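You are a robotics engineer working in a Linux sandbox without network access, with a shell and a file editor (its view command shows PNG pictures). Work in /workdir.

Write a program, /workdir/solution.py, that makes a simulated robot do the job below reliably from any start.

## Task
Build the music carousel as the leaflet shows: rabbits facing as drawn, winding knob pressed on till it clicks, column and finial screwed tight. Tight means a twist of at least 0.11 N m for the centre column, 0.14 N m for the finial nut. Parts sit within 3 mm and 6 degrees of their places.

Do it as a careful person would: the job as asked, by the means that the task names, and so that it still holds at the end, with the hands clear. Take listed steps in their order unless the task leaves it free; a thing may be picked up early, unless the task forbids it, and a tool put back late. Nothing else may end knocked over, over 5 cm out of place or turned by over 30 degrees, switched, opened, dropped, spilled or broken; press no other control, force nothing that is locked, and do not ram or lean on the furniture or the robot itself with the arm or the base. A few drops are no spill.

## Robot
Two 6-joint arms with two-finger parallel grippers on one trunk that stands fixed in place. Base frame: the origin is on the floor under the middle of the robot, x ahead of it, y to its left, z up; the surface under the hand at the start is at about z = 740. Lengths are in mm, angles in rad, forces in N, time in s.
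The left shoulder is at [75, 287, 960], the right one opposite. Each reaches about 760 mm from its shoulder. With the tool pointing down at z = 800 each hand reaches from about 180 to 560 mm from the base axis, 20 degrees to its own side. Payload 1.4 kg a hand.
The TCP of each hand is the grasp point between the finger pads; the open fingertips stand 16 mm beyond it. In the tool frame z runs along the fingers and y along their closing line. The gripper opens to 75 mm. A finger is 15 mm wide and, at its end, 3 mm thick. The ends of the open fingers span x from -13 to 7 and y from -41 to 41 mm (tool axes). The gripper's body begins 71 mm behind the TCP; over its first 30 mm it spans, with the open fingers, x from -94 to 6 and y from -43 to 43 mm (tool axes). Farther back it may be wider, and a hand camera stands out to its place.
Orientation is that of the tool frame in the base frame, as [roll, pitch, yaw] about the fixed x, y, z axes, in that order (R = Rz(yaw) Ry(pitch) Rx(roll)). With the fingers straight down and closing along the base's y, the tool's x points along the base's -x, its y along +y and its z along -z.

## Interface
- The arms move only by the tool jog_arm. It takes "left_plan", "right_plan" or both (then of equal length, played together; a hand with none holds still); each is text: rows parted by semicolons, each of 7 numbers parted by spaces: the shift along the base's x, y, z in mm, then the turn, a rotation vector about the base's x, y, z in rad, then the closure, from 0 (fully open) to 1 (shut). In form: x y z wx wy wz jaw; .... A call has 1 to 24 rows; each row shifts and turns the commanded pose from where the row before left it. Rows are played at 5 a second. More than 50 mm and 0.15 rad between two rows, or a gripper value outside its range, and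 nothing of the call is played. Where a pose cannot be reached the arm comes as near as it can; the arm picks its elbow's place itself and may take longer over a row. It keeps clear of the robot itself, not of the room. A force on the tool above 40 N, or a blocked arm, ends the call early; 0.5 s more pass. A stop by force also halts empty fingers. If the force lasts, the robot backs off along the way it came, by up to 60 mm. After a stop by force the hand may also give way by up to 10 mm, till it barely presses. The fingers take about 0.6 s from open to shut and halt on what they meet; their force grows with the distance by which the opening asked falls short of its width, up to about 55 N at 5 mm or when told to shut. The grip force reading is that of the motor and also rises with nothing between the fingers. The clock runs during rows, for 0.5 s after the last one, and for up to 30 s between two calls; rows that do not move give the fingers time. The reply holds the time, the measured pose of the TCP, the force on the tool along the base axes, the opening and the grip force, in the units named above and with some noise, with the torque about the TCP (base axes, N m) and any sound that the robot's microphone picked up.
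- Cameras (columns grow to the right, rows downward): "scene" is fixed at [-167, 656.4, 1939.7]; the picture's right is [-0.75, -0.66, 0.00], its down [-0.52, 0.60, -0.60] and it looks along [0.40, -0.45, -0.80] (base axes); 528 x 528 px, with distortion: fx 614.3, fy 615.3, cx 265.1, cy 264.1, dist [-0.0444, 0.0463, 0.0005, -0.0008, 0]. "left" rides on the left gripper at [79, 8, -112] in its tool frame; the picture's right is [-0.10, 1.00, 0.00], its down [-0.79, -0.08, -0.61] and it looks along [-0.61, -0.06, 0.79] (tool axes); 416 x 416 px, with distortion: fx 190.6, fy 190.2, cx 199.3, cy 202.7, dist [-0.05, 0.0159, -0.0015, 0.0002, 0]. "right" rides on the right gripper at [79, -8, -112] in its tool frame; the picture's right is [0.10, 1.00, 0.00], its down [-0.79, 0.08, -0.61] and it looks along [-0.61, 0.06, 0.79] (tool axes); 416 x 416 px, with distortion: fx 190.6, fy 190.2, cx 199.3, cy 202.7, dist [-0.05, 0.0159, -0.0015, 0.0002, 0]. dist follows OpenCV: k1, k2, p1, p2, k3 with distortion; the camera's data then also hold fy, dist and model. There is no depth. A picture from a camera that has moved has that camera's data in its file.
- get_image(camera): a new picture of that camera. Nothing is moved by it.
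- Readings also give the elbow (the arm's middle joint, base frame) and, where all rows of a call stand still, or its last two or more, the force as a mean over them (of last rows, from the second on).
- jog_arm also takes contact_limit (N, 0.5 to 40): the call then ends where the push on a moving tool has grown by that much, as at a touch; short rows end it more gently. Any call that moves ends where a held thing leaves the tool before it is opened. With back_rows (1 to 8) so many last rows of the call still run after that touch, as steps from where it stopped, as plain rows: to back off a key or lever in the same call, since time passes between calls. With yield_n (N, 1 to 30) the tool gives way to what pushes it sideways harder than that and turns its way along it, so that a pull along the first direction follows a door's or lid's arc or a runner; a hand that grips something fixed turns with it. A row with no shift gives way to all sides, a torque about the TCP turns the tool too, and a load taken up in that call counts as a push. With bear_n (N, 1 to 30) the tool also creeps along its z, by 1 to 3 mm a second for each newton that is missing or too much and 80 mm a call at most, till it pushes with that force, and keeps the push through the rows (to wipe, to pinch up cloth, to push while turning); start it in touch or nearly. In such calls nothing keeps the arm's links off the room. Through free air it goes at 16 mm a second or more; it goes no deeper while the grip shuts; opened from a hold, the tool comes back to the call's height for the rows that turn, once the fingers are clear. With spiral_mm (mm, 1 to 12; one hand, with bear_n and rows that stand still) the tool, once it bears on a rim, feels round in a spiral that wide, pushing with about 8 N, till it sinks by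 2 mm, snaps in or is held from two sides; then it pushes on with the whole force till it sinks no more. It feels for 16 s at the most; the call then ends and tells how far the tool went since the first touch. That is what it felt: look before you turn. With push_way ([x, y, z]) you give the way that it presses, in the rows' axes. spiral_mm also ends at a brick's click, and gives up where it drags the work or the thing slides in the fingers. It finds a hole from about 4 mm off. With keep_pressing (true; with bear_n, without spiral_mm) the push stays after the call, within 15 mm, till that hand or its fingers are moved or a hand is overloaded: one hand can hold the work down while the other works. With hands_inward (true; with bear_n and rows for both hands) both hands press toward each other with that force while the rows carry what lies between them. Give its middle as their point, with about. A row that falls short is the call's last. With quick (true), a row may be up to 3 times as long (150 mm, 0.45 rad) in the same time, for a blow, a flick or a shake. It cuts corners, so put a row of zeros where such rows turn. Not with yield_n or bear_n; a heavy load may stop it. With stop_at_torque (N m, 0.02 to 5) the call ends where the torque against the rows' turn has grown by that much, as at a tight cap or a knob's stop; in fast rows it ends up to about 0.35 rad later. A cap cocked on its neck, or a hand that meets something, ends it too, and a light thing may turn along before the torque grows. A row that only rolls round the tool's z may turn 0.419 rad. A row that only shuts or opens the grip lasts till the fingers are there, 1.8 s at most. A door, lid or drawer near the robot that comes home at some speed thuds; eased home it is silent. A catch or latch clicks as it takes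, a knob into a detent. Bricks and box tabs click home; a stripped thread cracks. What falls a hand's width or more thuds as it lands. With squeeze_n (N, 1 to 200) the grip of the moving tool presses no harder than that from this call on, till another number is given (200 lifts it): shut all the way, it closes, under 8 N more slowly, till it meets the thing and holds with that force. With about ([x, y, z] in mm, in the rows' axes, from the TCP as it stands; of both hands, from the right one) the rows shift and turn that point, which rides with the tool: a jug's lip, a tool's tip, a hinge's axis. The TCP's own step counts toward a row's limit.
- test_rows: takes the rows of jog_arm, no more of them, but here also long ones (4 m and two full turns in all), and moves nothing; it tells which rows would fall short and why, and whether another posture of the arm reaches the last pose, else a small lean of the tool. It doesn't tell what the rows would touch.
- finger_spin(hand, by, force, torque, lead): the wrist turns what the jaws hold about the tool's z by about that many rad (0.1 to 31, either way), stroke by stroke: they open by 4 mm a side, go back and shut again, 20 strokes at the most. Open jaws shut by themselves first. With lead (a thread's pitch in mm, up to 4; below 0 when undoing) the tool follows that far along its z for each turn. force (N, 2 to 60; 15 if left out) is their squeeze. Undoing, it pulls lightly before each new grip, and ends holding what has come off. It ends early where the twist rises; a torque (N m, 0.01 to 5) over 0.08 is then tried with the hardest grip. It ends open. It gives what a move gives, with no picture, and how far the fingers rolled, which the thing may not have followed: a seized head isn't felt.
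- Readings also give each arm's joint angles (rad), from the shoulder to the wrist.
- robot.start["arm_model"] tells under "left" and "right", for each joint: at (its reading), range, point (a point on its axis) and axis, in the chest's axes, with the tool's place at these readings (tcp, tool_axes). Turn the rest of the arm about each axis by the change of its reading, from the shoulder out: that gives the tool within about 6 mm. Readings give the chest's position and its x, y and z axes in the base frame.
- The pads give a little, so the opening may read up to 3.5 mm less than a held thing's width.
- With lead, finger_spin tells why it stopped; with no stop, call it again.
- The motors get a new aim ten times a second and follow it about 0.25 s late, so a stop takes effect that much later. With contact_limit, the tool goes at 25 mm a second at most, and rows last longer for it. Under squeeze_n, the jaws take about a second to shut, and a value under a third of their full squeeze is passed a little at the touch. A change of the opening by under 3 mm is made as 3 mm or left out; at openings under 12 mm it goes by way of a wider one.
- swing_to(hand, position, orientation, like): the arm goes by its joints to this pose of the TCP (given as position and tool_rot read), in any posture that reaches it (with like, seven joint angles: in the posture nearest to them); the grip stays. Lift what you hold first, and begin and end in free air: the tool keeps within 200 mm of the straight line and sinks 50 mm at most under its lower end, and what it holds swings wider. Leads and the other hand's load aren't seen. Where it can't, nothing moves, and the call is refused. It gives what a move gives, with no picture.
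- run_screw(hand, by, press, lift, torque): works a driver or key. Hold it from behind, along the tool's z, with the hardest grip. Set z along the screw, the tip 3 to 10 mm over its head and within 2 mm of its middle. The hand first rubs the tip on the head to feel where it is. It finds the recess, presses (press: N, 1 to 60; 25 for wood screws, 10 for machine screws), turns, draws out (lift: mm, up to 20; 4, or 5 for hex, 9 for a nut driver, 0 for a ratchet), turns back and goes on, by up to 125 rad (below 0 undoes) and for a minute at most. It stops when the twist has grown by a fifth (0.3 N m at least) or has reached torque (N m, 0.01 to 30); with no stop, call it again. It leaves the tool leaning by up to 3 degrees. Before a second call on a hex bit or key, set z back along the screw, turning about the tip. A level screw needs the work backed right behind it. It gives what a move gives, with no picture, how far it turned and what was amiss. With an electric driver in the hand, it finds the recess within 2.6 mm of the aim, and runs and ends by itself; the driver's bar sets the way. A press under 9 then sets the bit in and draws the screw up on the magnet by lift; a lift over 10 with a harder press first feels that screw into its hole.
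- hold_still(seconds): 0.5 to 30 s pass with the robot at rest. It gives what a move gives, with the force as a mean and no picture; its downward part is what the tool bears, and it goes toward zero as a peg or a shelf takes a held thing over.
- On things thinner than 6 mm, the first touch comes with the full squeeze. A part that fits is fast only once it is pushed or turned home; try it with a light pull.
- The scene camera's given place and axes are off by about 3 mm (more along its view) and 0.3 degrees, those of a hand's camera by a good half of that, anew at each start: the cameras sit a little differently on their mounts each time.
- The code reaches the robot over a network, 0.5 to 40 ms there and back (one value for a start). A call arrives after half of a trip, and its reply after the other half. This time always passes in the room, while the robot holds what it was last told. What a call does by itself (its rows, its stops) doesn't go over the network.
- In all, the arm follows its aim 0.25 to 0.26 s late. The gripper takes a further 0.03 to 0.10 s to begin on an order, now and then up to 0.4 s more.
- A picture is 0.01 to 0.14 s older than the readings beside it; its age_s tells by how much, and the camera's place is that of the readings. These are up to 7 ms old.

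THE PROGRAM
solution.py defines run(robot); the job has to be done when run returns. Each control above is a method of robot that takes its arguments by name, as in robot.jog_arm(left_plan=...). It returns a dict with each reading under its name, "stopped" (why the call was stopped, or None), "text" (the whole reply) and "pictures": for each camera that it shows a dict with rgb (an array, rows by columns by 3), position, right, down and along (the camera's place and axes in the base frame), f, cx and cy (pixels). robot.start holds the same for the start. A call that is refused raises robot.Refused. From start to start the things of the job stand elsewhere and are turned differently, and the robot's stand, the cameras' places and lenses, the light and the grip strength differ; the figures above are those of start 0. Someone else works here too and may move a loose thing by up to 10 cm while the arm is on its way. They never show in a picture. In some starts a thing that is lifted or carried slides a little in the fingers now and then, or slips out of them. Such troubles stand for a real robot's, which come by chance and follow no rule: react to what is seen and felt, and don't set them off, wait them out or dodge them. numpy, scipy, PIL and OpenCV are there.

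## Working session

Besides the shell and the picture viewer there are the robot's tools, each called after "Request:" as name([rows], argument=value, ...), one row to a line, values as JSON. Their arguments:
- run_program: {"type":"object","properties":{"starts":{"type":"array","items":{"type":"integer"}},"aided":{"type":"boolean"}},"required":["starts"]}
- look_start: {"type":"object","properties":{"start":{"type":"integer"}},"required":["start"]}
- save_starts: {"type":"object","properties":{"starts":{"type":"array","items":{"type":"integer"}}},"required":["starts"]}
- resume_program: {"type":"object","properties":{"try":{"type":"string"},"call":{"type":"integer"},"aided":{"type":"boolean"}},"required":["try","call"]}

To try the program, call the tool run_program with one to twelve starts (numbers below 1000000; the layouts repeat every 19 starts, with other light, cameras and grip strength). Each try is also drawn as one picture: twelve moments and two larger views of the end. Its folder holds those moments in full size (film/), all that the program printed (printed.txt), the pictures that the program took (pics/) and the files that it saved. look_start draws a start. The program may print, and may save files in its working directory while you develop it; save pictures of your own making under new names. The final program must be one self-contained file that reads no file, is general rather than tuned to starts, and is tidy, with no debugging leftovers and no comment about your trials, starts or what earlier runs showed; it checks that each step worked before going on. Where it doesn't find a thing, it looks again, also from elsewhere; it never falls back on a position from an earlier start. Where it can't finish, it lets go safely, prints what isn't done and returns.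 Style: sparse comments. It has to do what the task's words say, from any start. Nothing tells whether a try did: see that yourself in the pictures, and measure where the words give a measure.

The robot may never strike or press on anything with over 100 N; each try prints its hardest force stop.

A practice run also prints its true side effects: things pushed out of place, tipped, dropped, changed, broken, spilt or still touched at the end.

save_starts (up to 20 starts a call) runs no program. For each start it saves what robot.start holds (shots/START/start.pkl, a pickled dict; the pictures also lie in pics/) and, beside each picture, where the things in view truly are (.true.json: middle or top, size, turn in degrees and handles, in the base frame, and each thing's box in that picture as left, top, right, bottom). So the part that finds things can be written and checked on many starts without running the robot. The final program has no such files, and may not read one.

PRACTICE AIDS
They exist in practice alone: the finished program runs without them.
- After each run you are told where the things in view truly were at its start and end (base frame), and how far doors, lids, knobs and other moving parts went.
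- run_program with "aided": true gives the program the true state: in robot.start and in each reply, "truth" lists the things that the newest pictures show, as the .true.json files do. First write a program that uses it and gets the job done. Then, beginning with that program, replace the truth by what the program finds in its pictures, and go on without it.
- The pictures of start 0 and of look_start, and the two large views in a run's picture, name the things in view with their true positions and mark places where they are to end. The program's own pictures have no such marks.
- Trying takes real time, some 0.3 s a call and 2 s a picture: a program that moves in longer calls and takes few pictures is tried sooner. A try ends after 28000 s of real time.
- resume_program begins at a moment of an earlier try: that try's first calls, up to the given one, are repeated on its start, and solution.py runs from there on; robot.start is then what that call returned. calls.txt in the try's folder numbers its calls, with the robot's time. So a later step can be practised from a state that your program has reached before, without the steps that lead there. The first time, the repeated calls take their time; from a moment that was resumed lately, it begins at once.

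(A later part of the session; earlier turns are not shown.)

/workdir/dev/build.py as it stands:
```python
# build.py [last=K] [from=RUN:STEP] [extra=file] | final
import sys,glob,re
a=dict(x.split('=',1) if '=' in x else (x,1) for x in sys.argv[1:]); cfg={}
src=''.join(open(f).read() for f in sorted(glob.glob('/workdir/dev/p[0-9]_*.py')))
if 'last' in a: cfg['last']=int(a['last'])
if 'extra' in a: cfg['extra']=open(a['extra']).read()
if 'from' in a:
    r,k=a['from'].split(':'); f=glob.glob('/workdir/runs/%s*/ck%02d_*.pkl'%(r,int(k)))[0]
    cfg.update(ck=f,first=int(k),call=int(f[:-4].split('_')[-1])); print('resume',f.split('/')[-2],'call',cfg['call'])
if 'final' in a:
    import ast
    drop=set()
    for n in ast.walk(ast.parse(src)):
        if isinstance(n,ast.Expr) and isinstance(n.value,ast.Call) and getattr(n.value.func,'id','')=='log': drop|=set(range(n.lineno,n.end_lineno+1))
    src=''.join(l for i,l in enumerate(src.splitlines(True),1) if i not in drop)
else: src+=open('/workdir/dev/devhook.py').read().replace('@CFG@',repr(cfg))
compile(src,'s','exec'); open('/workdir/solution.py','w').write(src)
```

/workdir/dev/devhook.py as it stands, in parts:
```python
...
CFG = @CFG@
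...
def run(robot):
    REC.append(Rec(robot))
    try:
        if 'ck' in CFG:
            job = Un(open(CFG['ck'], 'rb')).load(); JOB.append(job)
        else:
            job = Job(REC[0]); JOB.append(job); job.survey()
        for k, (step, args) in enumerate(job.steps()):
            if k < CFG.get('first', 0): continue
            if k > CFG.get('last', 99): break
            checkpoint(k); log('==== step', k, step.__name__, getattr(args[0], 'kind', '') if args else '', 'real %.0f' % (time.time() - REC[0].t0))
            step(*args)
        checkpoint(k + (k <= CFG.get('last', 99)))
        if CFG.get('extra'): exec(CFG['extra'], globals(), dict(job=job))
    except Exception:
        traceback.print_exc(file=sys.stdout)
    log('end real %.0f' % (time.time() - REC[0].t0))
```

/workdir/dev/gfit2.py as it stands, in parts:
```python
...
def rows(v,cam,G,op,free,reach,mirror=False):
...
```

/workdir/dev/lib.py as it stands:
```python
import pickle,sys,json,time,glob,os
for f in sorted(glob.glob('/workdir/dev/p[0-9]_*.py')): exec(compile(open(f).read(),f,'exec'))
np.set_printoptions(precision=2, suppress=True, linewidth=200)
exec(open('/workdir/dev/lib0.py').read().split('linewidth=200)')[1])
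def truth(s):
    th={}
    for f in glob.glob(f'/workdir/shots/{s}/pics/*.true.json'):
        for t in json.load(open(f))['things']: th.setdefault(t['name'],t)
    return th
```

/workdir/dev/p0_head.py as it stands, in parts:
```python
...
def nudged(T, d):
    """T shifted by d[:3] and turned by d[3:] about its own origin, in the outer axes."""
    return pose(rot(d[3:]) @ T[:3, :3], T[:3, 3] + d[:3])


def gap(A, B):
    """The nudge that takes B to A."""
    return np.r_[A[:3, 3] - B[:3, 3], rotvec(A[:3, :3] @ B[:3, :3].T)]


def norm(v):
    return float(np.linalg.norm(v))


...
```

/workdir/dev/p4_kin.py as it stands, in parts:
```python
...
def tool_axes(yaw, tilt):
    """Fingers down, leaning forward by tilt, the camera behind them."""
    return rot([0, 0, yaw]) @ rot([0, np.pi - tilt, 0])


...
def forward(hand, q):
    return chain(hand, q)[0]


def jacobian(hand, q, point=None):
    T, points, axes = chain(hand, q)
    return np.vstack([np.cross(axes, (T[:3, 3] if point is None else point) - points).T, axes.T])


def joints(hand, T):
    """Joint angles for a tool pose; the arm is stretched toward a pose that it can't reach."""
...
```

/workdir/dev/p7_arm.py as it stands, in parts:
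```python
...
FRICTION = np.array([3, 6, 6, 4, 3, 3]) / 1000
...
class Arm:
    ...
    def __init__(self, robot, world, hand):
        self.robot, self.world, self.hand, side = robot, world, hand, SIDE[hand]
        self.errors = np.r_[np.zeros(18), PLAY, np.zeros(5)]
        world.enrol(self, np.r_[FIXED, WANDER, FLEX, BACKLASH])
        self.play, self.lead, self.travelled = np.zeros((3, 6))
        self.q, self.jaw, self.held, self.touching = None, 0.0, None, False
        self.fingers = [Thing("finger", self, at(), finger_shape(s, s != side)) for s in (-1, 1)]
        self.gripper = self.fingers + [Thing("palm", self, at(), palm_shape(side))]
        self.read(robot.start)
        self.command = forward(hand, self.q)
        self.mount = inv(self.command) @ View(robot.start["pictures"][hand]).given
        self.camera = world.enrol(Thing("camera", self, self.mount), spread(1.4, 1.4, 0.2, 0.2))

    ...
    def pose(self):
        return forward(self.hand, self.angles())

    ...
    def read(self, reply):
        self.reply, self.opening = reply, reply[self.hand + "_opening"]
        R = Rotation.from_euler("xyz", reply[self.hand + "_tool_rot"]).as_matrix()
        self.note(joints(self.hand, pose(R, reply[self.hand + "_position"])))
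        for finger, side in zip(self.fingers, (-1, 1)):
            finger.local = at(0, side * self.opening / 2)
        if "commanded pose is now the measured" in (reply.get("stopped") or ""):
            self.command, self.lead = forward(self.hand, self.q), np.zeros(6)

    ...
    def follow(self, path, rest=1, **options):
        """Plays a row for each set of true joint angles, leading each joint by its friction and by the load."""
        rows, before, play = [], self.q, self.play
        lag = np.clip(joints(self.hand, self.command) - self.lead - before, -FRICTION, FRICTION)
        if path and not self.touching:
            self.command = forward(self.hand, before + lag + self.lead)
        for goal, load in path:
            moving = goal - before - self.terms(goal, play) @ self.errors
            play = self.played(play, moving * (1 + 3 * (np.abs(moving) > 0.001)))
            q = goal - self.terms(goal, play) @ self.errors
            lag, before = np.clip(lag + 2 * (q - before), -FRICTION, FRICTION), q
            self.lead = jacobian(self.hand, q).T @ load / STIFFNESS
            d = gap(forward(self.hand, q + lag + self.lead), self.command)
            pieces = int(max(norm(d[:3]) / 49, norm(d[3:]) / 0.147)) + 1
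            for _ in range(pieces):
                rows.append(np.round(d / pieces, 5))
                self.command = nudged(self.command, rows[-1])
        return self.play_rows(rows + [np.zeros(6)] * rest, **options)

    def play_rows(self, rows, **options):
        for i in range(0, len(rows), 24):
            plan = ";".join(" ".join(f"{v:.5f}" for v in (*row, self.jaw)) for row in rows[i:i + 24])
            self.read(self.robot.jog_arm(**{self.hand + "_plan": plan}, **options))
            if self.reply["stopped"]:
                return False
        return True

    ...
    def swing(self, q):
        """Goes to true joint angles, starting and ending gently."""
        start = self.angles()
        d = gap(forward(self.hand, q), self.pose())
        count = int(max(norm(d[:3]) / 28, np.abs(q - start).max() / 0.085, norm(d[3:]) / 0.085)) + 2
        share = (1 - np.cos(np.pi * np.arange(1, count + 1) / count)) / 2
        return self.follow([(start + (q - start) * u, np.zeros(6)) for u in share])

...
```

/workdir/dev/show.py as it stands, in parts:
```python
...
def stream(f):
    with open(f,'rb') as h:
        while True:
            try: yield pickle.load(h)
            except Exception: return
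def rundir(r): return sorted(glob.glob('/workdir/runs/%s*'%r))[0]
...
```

```bash
cd /workdir; cat > dev/lag.py <<'E'
__name__='x'
exec(open('/workdir/dev/show.py').read())
def rd(rep,h): return joints(h,pose(Rotation.from_euler('xyz',rep[h+'_tool_rot']).as_matrix(),rep[h+'_position']))
np.set_printoptions(precision=1,floatmode='fixed',sign=' ')
last={}; lo,hi=(int(x) for x in sys.argv[2].split('-')) if len(sys.argv)>2 else (0,9999)
for n,name,kw,rep,cmd in stream(rundir(sys.argv[1])+'/calls.pkl'):
    if name!='jog_arm': continue
    h='right' if 'right_plan' in kw else 'left'; q=rd(rep,h); rows=np.array([r.split() for r in kw[h+'_plan'].split(';')],float)
    if h in last and lo<=n<=hi:
        T=forward(h,last[h]); d=rows[:,:6].sum(0); dc=joints(h,nudged(T,d))-last[h]
        print(n,h[0],len(rows),'row',d[:3],'got',gap(forward(h,q),T)[:3],'dcmd',dc*1e3,'dq',(q-last[h])*1e3,rep[h+'_contact_force'])
    last[h]=q
E
python dev/lag.py 010 46-79
```

```text
46 l 4 row [  2.1  -0.5 -16.3] got [  5.3  -1.3 -18.4] dcmd [  7.6  26.5  28.8 -66.3  12.1   7.4] dq [ 11.6  42.9  11.1 -61.4  12.1   7.5] [0.1, 0.2, 0.0]
47 l 2 row [-4.6 -0.8  2.6] got [-6.5  1.7 -2.7] dcmd [-10.5 -16.8  15.9  -2.3  -1.1  -0.7] dq [-8.0 -3.9 21.1 -5.1 -0.1 -1.0] [0.6, -0.9, 0.1]
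48 l 3 row [ 2.9 -3.2  6.9] got [ 2.5 -1.6  4.5] dcmd [ -0.0 -12.9 -11.9   8.1   3.8   1.9] dq [ 0.5 -8.8 -7.8  4.7  0.2  6.5] [1.1, 0.3, -1.3]
49 l 2 row [-0.9 -0.1 -0.2] got [ 0.9 -1.4  2.3] dcmd [ 0.0 -3.9  7.5 -5.7  2.4 -6.2] dq [ 1.6 -6.0 -1.1 -1.2  6.2 -0.5] [1.2, -0.3, -0.8]
51 l 2 row [-0.4  1.9 -2.1] got [-1.1  1.5 -1.5] dcmd [ 0.0  1.7  6.5 -4.1 -8.1 -4.8] dq [ 1.6 -3.6 12.9 -9.4 -0.1 -3.4] [0.8, -0.7, -1.5]
52 l 2 row [ 1.4 -0.1 -0.6] got [ 0.3 -0.5  0.4] dcmd [ -0.0   9.0 -12.1   8.3  -5.5  -0.7] dq [-3.4 -0.4 -2.1  0.9 -6.2 -0.3] [-0.9, 1.1, -0.5]
54 l 3 row [-1.0  0.7 -8.2] got [ 0.5 -0.7 -5.8] dcmd [ -0.0  15.7  12.1 -23.1   0.6  -1.0] dq [ -0.1  11.5   7.0 -20.8  -0.1  -5.0] [-0.4, 0.3, 0.1]
55 l 2 row [ 0.1 -0.5  0.5] got [-1.1  0.4 -0.4] dcmd [ 0.0  4.2 -8.3  8.1  3.2  6.0] dq [-0.8  2.6 -1.5  5.2  0.6 -0.8] [-0.7, 1.3, 0.0]
56 l 2 row [ 0.1  0.4 -0.2] got [ 1.4 -0.0 -0.3] dcmd [ 0.0  1.6 -1.7  2.0 -1.2  4.9] dq [  1.6   9.4 -13.8  10.4  -0.5   6.6] [-0.3, 0.5, -1.2]
57 l 2 row [-0.7  0.1  1.5] got [-1.4  1.5 -1.7] dcmd [  0.0 -12.2  12.4  -8.4   1.2  -4.7] dq [  0.6  -3.4  13.6 -10.2   0.0   0.6] [0.1, 0.0, -0.1]
59 l 2 row [ 1.1 -0.1  1.6] got [-0.2 -0.4  1.2] dcmd [ 0.0 -6.6  2.1 -2.5 -4.3 -3.1] dq [-3.0 -2.4 -2.0  4.1 -4.5 -3.0] [-0.4, 0.7, -1.7]
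60 l 2 row [-0.0 -1.2  1.0] got [ 1.9 -1.2  1.4] dcmd [-0.0 -4.7  2.9 -4.7  5.4 -1.0] dq [ 2.3 -5.9  2.0 -8.4  3.3  1.3] [0.9, -0.7, -0.5]
61 l 2 row [-2.3  1.7 -1.2] got [-2.6  0.9  0.2] dcmd [ 0.0  4.0  0.9  8.0  0.8 -2.2] dq [-1.3 -5.1  8.7  0.9  1.9 -5.4] [0.2, 0.5, -0.6]
62 l 2 row [ 2.4 -1.0 -0.5] got [ 1.5 -0.6  0.8] dcmd [  0.0   8.1 -12.2   2.8  -3.6   5.9] dq [ 0.7  2.1 -7.7  3.8 -0.7  3.7] [-2.8, 0.3, 0.0]
64 l 2 row [-0.6  1.2 -3.2] got [ 1.3 -0.3 -1.9] dcmd [-0.0  4.0  8.0 -9.7 -3.8 -2.3] dq [ 0.7  5.5 -1.1 -6.7 -2.1  0.7] [-2.0, 1.4, 0.2]
65 l 2 row [-3.6  1.6  0.5] got [-2.4  1.5 -0.5] dcmd [-0.0 -3.9  6.4  8.4  5.8 -2.5] dq [-0.6  0.8  2.6  6.9  1.4  1.3] [-0.3, 0.3, -1.0]
66 l 2 row [ 2.1 -1.9  1.8] got [-0.8  0.7 -1.5] dcmd [-0.0 -6.4  0.5 -8.4  0.1 -2.0] dq [ 1.3 -1.5  9.6 -9.0  1.7 -3.7] [0.6, -0.1, -0.5]
67 l 2 row [ 2.7 -0.8  2.8] got [ 1.7 -0.9  2.5] dcmd [ -0.0  -1.6 -11.9   8.3  -5.6   4.9] dq [ -0.8  -0.1 -12.1  10.7  -3.9   1.2] [0.2, 0.6, -1.2]
69 l 2 row [-2.1  0.2 -1.7] got [ 0.0 -0.4 -0.3] dcmd [ -0.0  -1.9  12.1 -10.4   7.5   0.8] dq [-0.5 -3.5  6.4 -8.8  0.7 -0.5] [2.4, -1.6, -1.1]
70 l 2 row [-0.6 -0.0 -0.2] got [-1.8  0.9  0.1] dcmd [-0.0  4.5 -5.7  7.6  2.4  0.5] dq [ 0.7  1.2 -0.6  8.5  4.1 -1.4] [-0.5, -0.2, -1.1]
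71 l 2 row [ 3.2 -1.0  0.1] got [ 1.8 -0.8  0.0] dcmd [ 0.0  0.5 -3.8 -7.5 -7.3  1.8] dq [-0.4  0.2 -1.9 -5.5 -3.2  4.6] [0.8, -0.2, -0.7]
73 l 2 row [-0.3 -0.9 -0.8] got [ 0.2 -0.4  0.2] dcmd [ 0.0  3.1 -0.9 -1.4  3.9 -6.1] dq [-0.8 -0.6 -0.2 -1.0 -0.8 -0.8] [-0.1, 0.7, -0.4]
74 l 2 row [-1.8  0.7 -1.0] got [-0.1  0.2 -0.4] dcmd [ 0.0 -0.3  5.9 -1.2  3.4 -2.2] dq [ 3.3  0.4  1.9 -1.7  5.7 -3.8] [-0.4, -0.1, 0.1]
75 l 2 row [ 0.6  1.2  0.3] got [-0.0  0.4 -0.2] dcmd [ 0.0 -1.5  0.3  1.5 -7.0  4.8] dq [-2.5  0.3 -0.1  0.9 -7.2 -0.4] [-0.1, 1.0, -1.5]
76 l 2 row [-0.4 -1.1  0.8] got [-0.7 -1.2  0.1] dcmd [-0.0 -2.3  0.6 -1.1  7.1  1.8] dq [-1.1 -1.3  2.0 -3.5  6.4  1.9] [0.2, -0.9, -0.5]
78 l 7 row [ -1.6   2.7 -12.2] got [-0.3  0.7 -7.3] dcmd [ -0.0  24.1  16.7 -29.3  -6.9  -2.1] dq [  0.6  10.7  15.5 -27.9  -0.8  -0.4] [0.3, 0.0, 0.8]
79 l 3 row [ 0.4  1.8 -5.7] got [ 0.6  0.3 -0.6] dcmd [ 0.0 19.1 -5.0 -1.7 -9.2  2.4] dq [ 0.3  6.7 -8.1  7.2 -2.9  0.4] [-1.5, 0.2, 2.9]
```

```bash
cd /workdir; cat > /tmp/x.py <<'E'
arm=job.arms[1]
arm.swing(joints('right',pose(tool_axes(0.3,0),[400,-150,900])))
def series(name,rows,n=10,**kw):
    Q=[];P=[]
    for i in range(n):
        arm.play_rows([np.array(r,float)*(-1)**i for r in rows],**kw); Q.append(arm.q.copy()); P.append(forward('right',arm.q)[:3,3])
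    Q=np.array(Q)*1e3;P=np.array(P)
    print(name,'P sd',P.std(0),'Q sd',Q.std(0),'dQ',np.diff(Q,axis=0).std(0))
Z=[0]*6
for s in (0.002,0.01,0.03,0.1,0.3,1.0):
    series('1x%g'%s,[[0,0,s,0,0,0]])
series('1x.3+z',[[0,0,.3,0,0,0],Z,Z])
series('10x.03',[[0,0,.03,0,0,0]]*10,6)
series('10x.1',[[0,0,.1,0,0,0]]*10,6)
series('rot.001',[[0,0,0,0,0.001,0]])
series('rot.004',[[0,0,0,0,0.004,0]])
series('zero',[Z])
E
python - <<'E'
p='/workdir/dev/devhook.py'; s=open(p).read()
s=s.replace("exec(CFG['extra'], globals(), dict(job=job))","exec(CFG['extra'], dict(globals(), job=job))")
open(p,'w').write(s)
E
python dev/build.py from=010:0 last=-1 extra=/tmp/x.py
```

```text
resume 010_start0 call 4
```

Request:
resume_program(try="010_start0", call=3, aided=true)

```text
start 0: the program ran to its end; ended at 126 s after 113 calls; force stops 0; side effects: none; picture: runs/011_start0/film.png
truly, at the start (base frame, mm): music box case middle [549.0, 12.0, 785.0], turned -64.0 degrees; clockwork movement middle [373.0, 220.0, 773.0], turned -82.0 degrees; small gear middle [368.0, 295.0, 752.0], turned -82.0 degrees; large gear middle [361.0, 380.0, 752.0], turned -82.0 degrees; carousel deck middle [514.0, 406.0, 756.0], turned -82.0 degrees; carousel turntable middle [595.0, -226.0, 754.0], turned -91.0 degrees; little tree middle [496.0, 242.0, 769.0], turned -82.0 degrees; little tree middle [565.0, 251.0, 769.0], turned -82.0 degrees; wooden rabbit middle [476.0, -194.0, 768.0], turned -91.0 degrees; brass pole middle [411.0, -193.0, 779.0], turned -91.0 degrees; wooden rabbit middle [475.0, -259.0, 768.0], turned -91.0 degrees; brass pole middle [410.0, -248.0, 779.0], turned -91.0 degrees; wooden rabbit middle [474.0, -324.0, 768.0], turned -91.0 degrees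; brass pole middle [409.0, -303.0, 779.0], turned -91.0 degrees; wooden rabbit middle [473.0, -389.0, 768.0], turned -91.0 degrees; brass pole middle [409.0, -358.0, 779.0], turned -91.0 degrees
truly, at the end (base frame, mm): music box case middle [549.0, 12.0, 785.0], turned -64.0 degrees; clockwork movement middle [373.0, 220.0, 773.0], turned -82.0 degrees; small gear middle [368.0, 295.0, 752.0], turned -82.0 degrees; large gear middle [361.0, 380.0, 752.0], turned -82.0 degrees; carousel deck middle [514.0, 406.0, 756.0], turned -82.0 degrees; carousel turntable middle [595.0, -226.0, 754.0], turned -91.0 degrees; little tree middle [496.0, 242.0, 769.0], turned -82.0 degrees; little tree middle [565.0, 251.0, 769.0], turned -82.0 degrees; wooden rabbit middle [476.0, -194.0, 768.0], turned -91.0 degrees; brass pole middle [411.0, -193.0, 779.0], turned -91.0 degrees; wooden rabbit middle [475.0, -259.0, 768.0], turned -91.0 degrees; brass pole middle [410.0, -248.0, 779.0], turned -91.0 degrees; wooden rabbit middle [474.0, -324.0, 768.0], turned -91.0 degrees; brass pole middle [409.0, -303.0, 779.0], turned -91.0 degrees; wooden rabbit middle [473.0, -389.0, 768.0], turned -91.0 degrees; brass pole middle [409.0, -358.0, 779.0], turned -91.0 degrees
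1x0.002 P sd [0.05 0.07 0.  ] Q sd [0.14 0.33 0.47 0.48 0.04 0.14] dQ [0.07 0.38 0.56 0.47 0.03 0.07]
1x0.01 P sd [0.05 0.07 0.  ] Q sd [0.13 0.29 0.47 0.17 0.   0.13] dQ [0.1  0.12 0.2  0.07 0.   0.1 ]
1x0.03 P sd [0.13 0.07 0.04] Q sd [0.09 0.61 0.81 0.2  0.   0.09] dQ [0.08 0.42 0.55 0.13 0.   0.08]
1x0.1 P sd [0.11 0.19 0.27] Q sd [0.42 0.28 0.87 0.67 0.05 0.42] dQ [0.22 0.33 0.88 0.9  0.05 0.22]
1x0.3 P sd [0.08 0.27 0.25] Q sd [1.43 0.62 0.41 0.25 1.94 0.54] dQ [0.91 0.7  0.42 0.4  1.95 0.5 ]
1x1 P sd [0.17 0.19 0.35] Q sd [0.59 0.45 1.17 1.63 0.06 0.68] dQ [0.58 0.6  1.07 1.05 0.07 1.  ]
1x.3+z P sd [0.06 0.12 0.1 ] Q sd [0.27 0.24 0.27 0.54 0.33 0.46] dQ [0.34 0.3  0.29 0.49 0.35 0.49]
10x.03 P sd [0.05 0.04 0.  ] Q sd [0.07 0.22 0.35 0.13 0.   0.07] dQ [0.1  0.15 0.24 0.09 0.   0.1 ]
10x.1 P sd [0.22 0.17 0.41] Q sd [0.46 0.45 2.01 1.72 0.04 0.46] dQ [0.83 0.66 1.93 1.79 0.06 0.83]
rot.001 P sd [0.37 0.28 0.36] Q sd [0.59 0.54 1.95 0.99 0.34 0.42] dQ [0.99 0.9  2.26 1.55 0.25 0.54]
rot.004 P sd [0.26 0.19 0.1 ] Q sd [0.56 0.85 1.17 0.71 0.05 0.31] dQ [0.68 0.78 0.94 0.81 0.06 0.37]
zero P sd [0.05 0.05 0.05] Q sd [0.09 0.21 0.5  0.3  0.   0.09] dQ [0.08 0.13 0.2  0.12 0.   0.08]
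[117 126s] end real 86
```

```bash
cd /workdir; cat > /tmp/x.py <<'E'
arm=job.arms[1]
u=np.array([1,.6,-.6,0,0,0]); u/=norm(u)
def series(name,rows,n=9,**kw):
    arm.swing(joints('right',pose(tool_axes(0.3,0),[400,-150,900])))
    arm.play_rows([u*3]*3+[u*.3]*3)
    P=[]
    for i in range(n):
        arm.play_rows([u*r for r in rows],**kw); P.append(forward('right',arm.q)[:3,3]-u[:3]*sum(rows)*(i+1))
    P=np.array(P); P-=P[0]
    print(name,'dsd',np.diff(P,axis=0).std(0)); print(P.T)
series('24x.04',[.04]*24,7)
series('10x.1',[.1]*10)
series('1x1',[1])
series('1x1+z',[1,0,0])
series('1x1+tail',[.5,.25,.12,.06,.03,.02,.01,.01])
series('1x4',[4])
E
python dev/build.py from=010:0 last=-1 extra=/tmp/x.py
```

```text
resume 010_start0 call 4
```

Request:
resume_program(try="010_start0", call=4, aided=true)

```text
start 0: the program ran to its end; ended at 137 s after 64 calls; force stops 0; side effects: none; picture: runs/012_start0/film.png
truly, at the start (base frame, mm): music box case middle [549.0, 12.0, 785.0], turned -64.0 degrees; clockwork movement middle [373.0, 220.0, 773.0], turned -82.0 degrees; small gear middle [368.0, 295.0, 752.0], turned -82.0 degrees; large gear middle [361.0, 380.0, 752.0], turned -82.0 degrees; carousel deck middle [514.0, 406.0, 756.0], turned -82.0 degrees; carousel turntable middle [595.0, -226.0, 754.0], turned -91.0 degrees; little tree middle [496.0, 242.0, 769.0], turned -82.0 degrees; little tree middle [565.0, 251.0, 769.0], turned -82.0 degrees; wooden rabbit middle [476.0, -194.0, 768.0], turned -91.0 degrees; brass pole middle [411.0, -193.0, 779.0], turned -91.0 degrees; wooden rabbit middle [475.0, -259.0, 768.0], turned -91.0 degrees; brass pole middle [410.0, -248.0, 779.0], turned -91.0 degrees; wooden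 rabbit middle [474.0, -324.0, 768.0], turned -91.0 degrees; brass pole middle [409.0, -303.0, 779.0], turned -91.0 degrees; wooden rabbit middle [473.0, -389.0, 768.0], turned -91.0 degrees; brass pole middle [409.0, -358.0, 779.0], turned -91.0 degrees
truly, at the end (base frame, mm): music box case middle [549.0, 12.0, 785.0], turned -64.0 degrees; clockwork movement middle [373.0, 220.0, 773.0], turned -82.0 degrees; small gear middle [368.0, 295.0, 752.0], turned -82.0 degrees; large gear middle [361.0, 380.0, 752.0], turned -82.0 degrees; carousel deck middle [514.0, 406.0, 756.0], turned -82.0 degrees; carousel turntable middle [595.0, -226.0, 754.0], turned -91.0 degrees; little tree middle [496.0, 242.0, 769.0], turned -82.0 degrees; little tree middle [565.0, 251.0, 769.0], turned -82.0 degrees; wooden rabbit middle [476.0, -194.0, 768.0], turned -91.0 degrees; brass pole middle [411.0, -193.0, 779.0], turned -91.0 degrees; wooden rabbit middle [475.0, -259.0, 768.0], turned -91.0 degrees; brass pole middle [410.0, -248.0, 779.0], turned -91.0 degrees; wooden rabbit middle [474.0, -324.0, 768.0], turned -91.0 degrees; brass pole middle [409.0, -303.0, 779.0], turned -91.0 degrees; wooden rabbit middle [473.0, -389.0, 768.0], turned -91.0 degrees; brass pole middle [409.0, -358.0, 779.0], turned -91.0 degrees
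24x.04 dsd [0.05 0.07 0.07]
[[ 0.   -0.73 -1.36 -2.   -2.73 -3.46 -4.09]
 [ 0.   -0.34 -0.48 -0.82 -1.16 -1.5  -1.84]
 [ 0.    0.44  0.68  1.12  1.56  2.    2.44]]
10x.1 dsd [0.58 0.36 0.43]
[[ 0.   -0.26 -0.82  0.01  0.15  0.39  0.13  1.46  1.6 ]
 [ 0.   -0.06 -0.81 -1.37 -1.33 -1.79 -2.74 -2.9  -2.86]
 [ 0.    1.26  1.51  1.97  1.83  1.99  2.54  3.6   3.96]]
1x1 dsd [0.55 0.53 0.51]
[[ 0.   -1.06 -1.82 -2.09 -1.85 -2.21 -1.77 -1.54 -1.  ]
 [ 0.    1.14  0.49  0.73  1.07  0.51  0.46  0.3   0.34]
 [ 0.   -0.64 -0.29 -0.53 -1.07 -0.41 -1.16 -0.7  -1.04]]
1x1+z dsd [0.8  0.35 0.53]
[[ 0.   -0.26 -0.92  0.21  0.95 -0.11  0.73 -0.04  0.6 ]
 [ 0.   -0.16 -0.61 -0.27 -0.03 -0.49 -0.34 -0.7  -0.26]
 [ 0.   -0.24  0.21 -0.83 -0.47 -1.11 -0.76 -0.3  -0.44]]
1x1+tail dsd [0.54 0.28 0.38]
[[ 0.    0.04 -0.52 -0.79 -0.25 -1.31 -0.57 -0.84 -0.8 ]
 [ 0.    0.04 -0.01 -0.37  0.07 -0.39 -0.84 -1.   -1.16]
 [ 0.    0.56  0.41 -0.13  0.13 -0.11 -0.06  0.4   0.96]]
1x4 dsd [0.67 0.49 0.48]
[[ 0.    0.75 -0.1   0.85 -0.1   0.15 -0.2   0.25  0.  ]
 [ 0.    0.07  0.34 -0.89 -0.62 -0.25 -0.68 -0.91 -1.24]
 [ 0.   -0.77 -0.04  0.39 -0.08 -0.05 -0.42 -0.99 -0.96]]
[68 137s] end real 88
```

```bash
cd /workdir; python - <<'E'
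p='dev/p7_arm.py'; s=open(p).read()
s=s.replace("self.play, self.lead, self.travelled = np.zeros((3, 6))","self.play, self.lead, self.sag, self.travelled = np.zeros((4, 6))")
s=s.replace("""        lag = np.clip(joints(self.hand, self.command) - self.lead - before, -FRICTION, FRICTION)
        if path and not self.touching:
            self.command = forward(self.hand, before + lag + self.lead)
""","""        lag = joints(self.hand, self.command) - self.lead - self.sag - before
        excess = lag - np.clip(lag, -FRICTION, FRICTION)
        if path and not self.touching:
            if norm(jacobian(self.hand, before)[:3] @ excess) > 8:
                self.command = forward(self.hand, joints(self.hand, self.command) - excess)
            else:
                self.sag = self.sag + 0.5 * excess
        lag -= excess
""")
s=s.replace("forward(self.hand, q + lag + self.lead), self.command)","forward(self.hand, q + lag + self.sag + self.lead), self.command)")
s=s.replace("""            pieces = int(max(norm(d[:3]) / 49, norm(d[3:]) / 0.147)) + 1
            for _ in range(pieces):
                rows.append(np.round(d / pieces, 5))
""","""            pieces = int(max(norm(d[:3]) / 49, norm(d[3:]) / 0.147)) + 1
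            for _ in range(pieces):
                rows.append(np.r_[np.round(d[:3] / pieces, 1), np.round(d[3:] / pieces, 3)])
""")
s=s.replace("""f"{v:.5f}" for v""","""f"{v:.3f}" for v""")
s=s.replace("self.command, self.lead = forward(self.hand, self.q), np.zeros(6)","self.command, self.lead = forward(self.hand, self.q), -self.sag")
open(p,'w').write(s)
p='dev/p2_parts.py'; s=open(p).read()
open(p,'w').write(s)
E
python dev/build.py last=3
```

```text
(no output)
```

Request:
run_program(starts=[0], aided=true)

```text
start 0: the program ran to its end; ended at 245 s after 186 calls; force stops 0; side effects: none; picture: runs/013_start0/film.png
truly, at the start (base frame, mm): music box case middle [549.0, 12.0, 785.0], turned -64.0 degrees; clockwork movement middle [373.0, 220.0, 773.0], turned -82.0 degrees; small gear middle [368.0, 295.0, 752.0], turned -82.0 degrees; large gear middle [361.0, 380.0, 752.0], turned -82.0 degrees; carousel deck middle [514.0, 406.0, 756.0], turned -82.0 degrees; carousel turntable middle [595.0, -226.0, 754.0], turned -91.0 degrees; little tree middle [496.0, 242.0, 769.0], turned -82.0 degrees; little tree middle [565.0, 251.0, 769.0], turned -82.0 degrees; wooden rabbit middle [476.0, -194.0, 768.0], turned -91.0 degrees; brass pole middle [411.0, -193.0, 779.0], turned -91.0 degrees; wooden rabbit middle [475.0, -259.0, 768.0], turned -91.0 degrees; brass pole middle [410.0, -248.0, 779.0], turned -91.0 degrees; wooden rabbit middle [474.0, -324.0, 768.0], turned -91.0 degrees; brass pole middle [409.0, -303.0, 779.0], turned -91.0 degrees; wooden rabbit middle [473.0, -389.0, 768.0], turned -91.0 degrees; brass pole middle [409.0, -358.0, 779.0], turned -91.0 degrees
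truly, at the end (base frame, mm): music box case middle [369.0, 21.0, 785.0], turned -62.0 degrees; clockwork movement middle [317.0, 59.0, 777.0], turned -62.0 degrees; small gear middle [341.0, 38.0, 773.0], turned -62.0 degrees; large gear middle [379.0, 3.0, 773.0], turned -62.0 degrees; carousel deck middle [514.0, 406.0, 756.0], turned -82.0 degrees; carousel turntable middle [595.0, -226.0, 754.0], turned -91.0 degrees; little tree middle [496.0, 242.0, 769.0], turned -82.0 degrees; little tree middle [565.0, 251.0, 769.0], turned -82.0 degrees; wooden rabbit middle [475.0, -259.0, 768.0], turned -91.0 degrees; brass pole middle [410.0, -248.0, 779.0], turned -91.0 degrees; wooden rabbit middle [474.0, -324.0, 768.0], turned -91.0 degrees; brass pole middle [409.0, -303.0, 779.0], turned -91.0 degrees; wooden rabbit middle [473.0, -389.0, 768.0], turned -91.0 degrees; brass pole middle [409.0, -358.0, 779.0], turned -91.0 degrees; striped canopy middle [593.0, -371.0, 762.0], turned -91.0 degrees; winding knob middle [345.0, 459.0, 754.0], turned -82.0 degrees
 settle [-0.5   0.1  -0.71]
[119 161s]   settle [-0.48  0.9  -0.34]
[120 162s]   settle [ 1.56 -1.49  1.03]
[121 162s] align [ 2.08 -1.59  1.07]
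[122 164s]   settle [-1.45  1.39  0.25]
[123 165s]   settle [-0.05  0.18  0.02]
[124 165s] align [-0.18 -0.12 -0.29]
[125 168s] entered [ 0.14 -0.06 57.71] entry 65.5
[127 172s] down [-0.01 -0.21  0.58]
[128 172s] seen down [ 0.28 -0.2   1.47] 0.67
[132 177s] placed large gear [ 0.06 -0.14  1.71  0.2  -0.22  0.  ] 0.66
[132 177s] ==== step 3 fit small gear real 213
[132 177s] choose small gear 0.38 left tilt 0.0 room 5.52 [array([-0.14,  0.5 ,  2.13,  0.51,  0.  ,  1.04]), array([-0.77,  0.76,  1.58,  0.81,  0.  ,  0.07])]
[136 185s] seen small gear 0.85 94.61
[137 189s]   settle [ 4.54 -1.07  1.85]
[138 190s]   settle [ 1.62 -0.46  1.97]
[139 191s]   settle [ 0.83 -0.36  0.28]
[140 191s] align [ 1.44 -0.5   0.53]
[141 193s]   settle [ 3.58 -0.78  1.34]
[142 194s]   settle [ 1.28 -0.51  1.31]
[143 195s]   settle [ 1.42 -0.45 -0.1 ]
[144 196s]   settle [-0.78  0.19 -0.22]
[145 196s] align [-0.39  0.2  -0.53]
[146 199s] grip 14.7 15.8 [ 0.34 -0.31  0.53  0.    0.   -0.  ]
[148 201s] held 0.39 92.1 [ 1.26  0.08  0.8  -0.08  0.35 -0.03]
[152 208s] held 0.54 95.07 [ 1.4   0.1   0.61 -0.07 -0.01 -0.04]
[153 210s]   settle [0.28 0.21 2.8 ]
[154 211s]   settle [ 0.53 -0.17  3.19]
[155 212s]   settle [ 0.35 -0.5   1.55]
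[156 213s]   settle [ 1.23 -1.21  1.04]
[157 213s] align [ 1.29 -1.39  0.98]
[158 215s]   settle [ 0.24  0.53 -0.74]
[159 215s] align [ 0.34  0.53 -1.27]
[160 217s]   settle [ 0.68 -0.41  1.33]
[161 218s]   settle [ 0.79 -1.59  0.8 ]
[162 219s]   settle [0.15 0.09 0.27]
[163 219s] align [0.63 0.08 0.29]
[164 221s]   settle [-0.58  0.37  0.29]
[165 222s]   settle [-0.23 -0.09  0.38]
[166 223s]   settle [ 0.78 -0.05 -0.  ]
[167 224s]   settle [-0.29  0.15 -0.25]
[168 224s] align [ 0.15 -0.37 -0.35]
[169 226s]   settle [ 0.56 -0.59  0.17]
[170 227s]   settle [-1.03  0.63 -1.27]
[171 228s]   settle [-0.05  1.29 -0.68]
[172 229s]   settle [ 0.57 -0.7   0.53]
[173 229s] align [ 0.96 -0.33 -0.01]
[174 231s]   settle [ 0.32 -0.31  0.33]
[175 232s]   settle [-0.53  0.52  0.38]
[176 233s]   settle [-0.29  0.19 -0.22]
[177 234s]   settle [-0.   -0.02  0.13]
[178 234s] align [ 0.05 -0.12 -0.2 ]
[179 237s] entered [-0.68  1.02  8.09] entry 15.3
[181 240s] down [-1.35  0.42  1.97]
[182 240s] seen down [-0.8   0.85  3.17] 0.57
[186 245s] placed small gear [-0.65 -0.35  3.81  0.14 -0.9   0.01] 0.75
[186 245s] end real 302
```

```bash
cd /workdir; grep -v -e settle runs/013_start0/printed.txt | cut -c1-170 | head -60; python dev/show.py 013 2 3 1 124 128 132 178 182 186
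```

```text
[4 11s] located case [532.  22.] -62.0 0.64
[4 11s] located base tray [452. 342.] -83.0 0.62
[4 11s] located top tray [ 504. -310.] -92.0 0.55
[4 11s] ==== step 0 draw_case  real 11
[4 11s] choose case 1.4 left tilt 10.0 room 21.22 [array([-0.43,  1.05,  1.04,  0.94, -0.13, -0.86]), array([-0.65,  0.46,  2.1 ,  0.5 , -0.15, -1.08])]
[13 34s] seen case 0.77 627.11
[15 36s] align [ 0.59 -0.54 -0.03]
[20 41s] align [0.56 0.92 0.71]
[23 43s] align [ 1.26 -0.15 -0.35]
[28 48s] align [-1.74  0.47 -0.27]
[29 50s] grip 7.9 8 [ 1.84  1.13 -0.18  0.    0.01  0.  ]
[34 58s] case [359.31  18.73 740.  ] -63.07 0.82
[34 58s] ==== step 1 fit movement real 56
[34 58s] choose movement 0.13 left tilt 0.0 room 14.3 [array([-0.31,  0.53,  1.93,  0.68,  0.  ,  0.35]), array([-0.72,  0.62,  1.76,  0.76,  0.  , -0.41])]
[36 63s] seen movement 0.68 99.23
[39 67s] align [-0.18  0.28  0.59]
[44 72s] align [-0.89  0.33 -0.61]
[49 77s] align [-0.43  0.27 -0.21]
[50 80s] grip 4.9 6 [ 0.52 -0.09  0.21  0.    0.   -0.  ]
[52 82s] held 0.63 129.22 [ 1.71 -0.15  0.5   0.04  1.03 -0.14]
[56 88s] held 0.56 140.21 [ 1.88 -0.26  0.48  0.15  1.09 -0.43]
[61 93s] align [ 0.83 -1.14  1.53]
[63 95s] align [ 0.04 -0.3   0.75]
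[68 99s] align [-0.36  0.8   0.21]
[73 104s] align [ 0.31  0.11 -0.27]
[74 107s] entered [-0.18  0.03  0.18] entry 4.6
[75 108s] down [ 0.23  0.12 -0.19]
[76 108s] seen down [-0.5   0.16 -0.11] 0.82
[80 113s] placed movement [ 0.2  -0.04 -0.85 -0.09 -0.11  0.26] 0.79
[80 113s] ==== step 2 fit large gear real 124
[80 113s] choose large gear 0.62 left tilt 7.0 room 4.94 [array([0.22, 0.47, 2.15, 0.43, 0.09, 0.87]), array([-0.74,  0.82,  1.45,  0.76, -0.05, -0.43])]
[82 118s] seen large gear 0.81 123.48
[86 123s] align [ 0.88 -0.77  0.02]
[89 126s] align [0.38 0.44 0.72]
[90 129s] grip 16.9 18.4 [-0.06  0.66 -0.71 -0.01  0.01  0.  ]
[92 131s] held 0.71 124.8 [ 0.04 -0.18 -0.88  0.05  1.54  0.11]
[94 136s] held 0.58 122.76 [ 0.12 -0.27 -0.9  -0.    1.94  0.21]
[99 141s] align [1.23 0.76 0.36]
[101 143s] align [0.78 0.44 0.14]
[106 148s] align [-0.05  1.3  -0.21]
[111 153s] align [ 0.83 -0.97 -0.5 ]
[116 157s] align [ 0.95 -0.9   0.58]
[121 162s] align [ 2.08 -1.59  1.07]
[124 165s] align [-0.18 -0.12 -0.29]
[125 168s] entered [ 0.14 -0.06 57.71] entry 65.5
[127 172s] down [-0.01 -0.21  0.58]
[128 172s] seen down [ 0.28 -0.2   1.47] 0.67
[132 177s] placed large gear [ 0.06 -0.14  1.71  0.2  -0.22  0.  ] 0.66
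[132 177s] ==== step 3 fit small gear real 213
[132 177s] choose small gear 0.38 left tilt 0.0 room 5.52 [array([-0.14,  0.5 ,  2.13,  0.51,  0.  ,  1.04]), array([-0.77,  0.76,  1.58,  0.81,  0.  ,  0.07])]
[136 185s] seen small gear 0.85 94.61
[140 191s] align [ 1.44 -0.5   0.53]
[145 196s] align [-0.39  0.2  -0.53]
[146 199s] grip 14.7 15.8 [ 0.34 -0.31  0.53  0.    0.   -0.  ]
[148 201s] held 0.39 92.1 [ 1.26  0.08  0.8  -0.08  0.35 -0.03]
[152 208s] held 0.54 95.07 [ 1.4   0.1   0.61 -0.07 -0.01 -0.04]
[157 213s] align [ 1.29 -1.39  0.98]
[159 215s] align [ 0.34  0.53 -1.27]
[163 219s] align [0.63 0.08 0.29]
[168 224s] align [ 0.15 -0.37 -0.35]
[124, 128, 132, 178, 182, 186]
```

View /workdir/v/a.png

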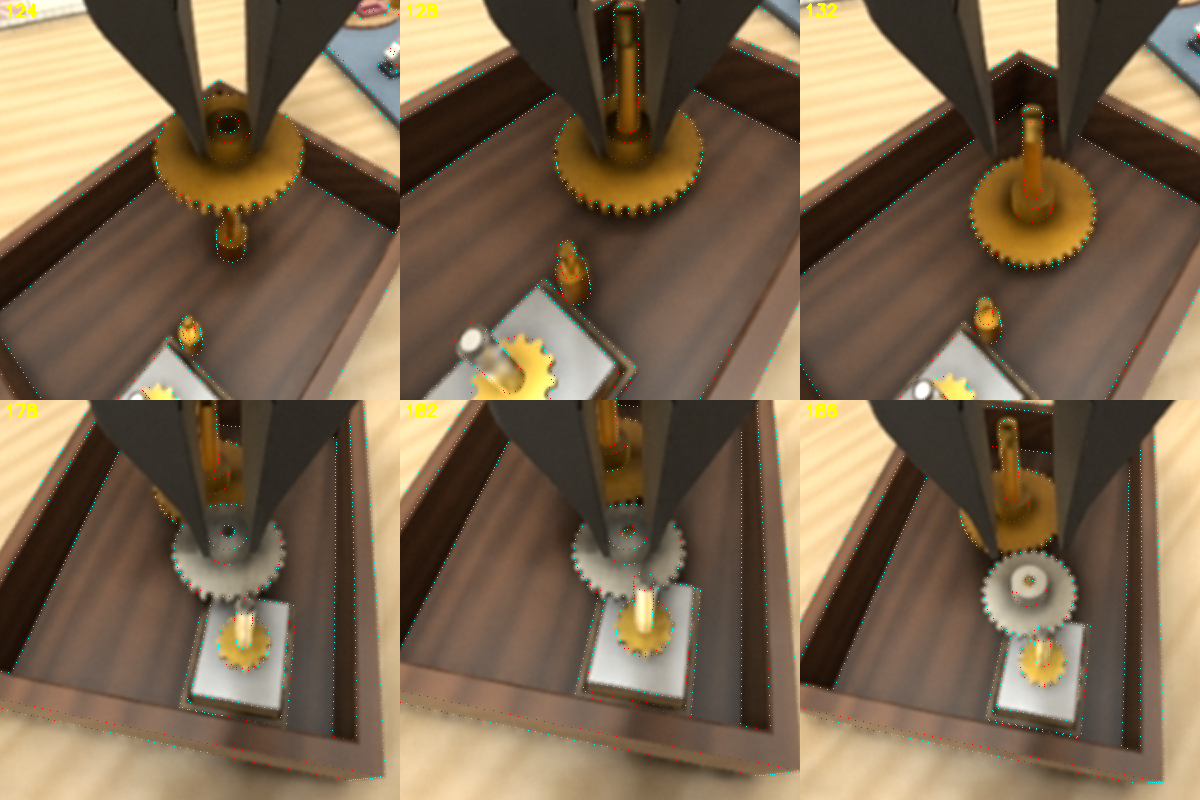

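```bash
cd /workdir; cat > /tmp/f.py <<'E'
__name__='x'
exec(open('/workdir/dev/show.py').read())
import matplotlib; matplotlib.use('Agg'); import matplotlib.pyplot as plt
def rd(rep,h): return joints(h,pose(Rotation.from_euler('xyz',rep[h+'_tool_rot']).as_matrix(),rep[h+'_position']))
last={};D=[]
for n,name,kw,rep,cmd in stream(rundir('013')+'/calls.pkl'):
    if name!='jog_arm': continue
    h='right' if 'right_plan' in kw else 'left'; q=rd(rep,h); qc=joints(h,cmd[h][0])
    if h=='left' and h in last and n>35: D.append(np.r_[n,(q-last[h])*1e3,(qc-q)*1e3])
    last[h]=q
D=np.array(D)
f,ax=plt.subplots(2,6,figsize=(18,7))
for j in range(6):
    ax[0,j].scatter(np.clip(D[:,1+j],-15,15),D[:,7+j],c=D[:,0],s=12); ax[0,j].grid(); ax[0,j].set_ylim(-25,25)
    ax[1,j].scatter(D[:,0],D[:,7+j],c=np.sign(D[:,1+j])*(np.abs(D[:,1+j])>1),cmap='brg',s=12); ax[1,j].set_ylim(-25,25); ax[1,j].grid()
plt.tight_layout(); plt.savefig('/workdir/v/a.png',dpi=70)
E
python /tmp/f.py
```

```text
Traceback (most recent call last):
  File "/tmp/f.py", line 3, in <module>
    import matplotlib; matplotlib.use('Agg'); import matplotlib.pyplot as plt
    ^^^^^^^^^^^^^^^^^
ModuleNotFoundError: No module named 'matplotlib'
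```

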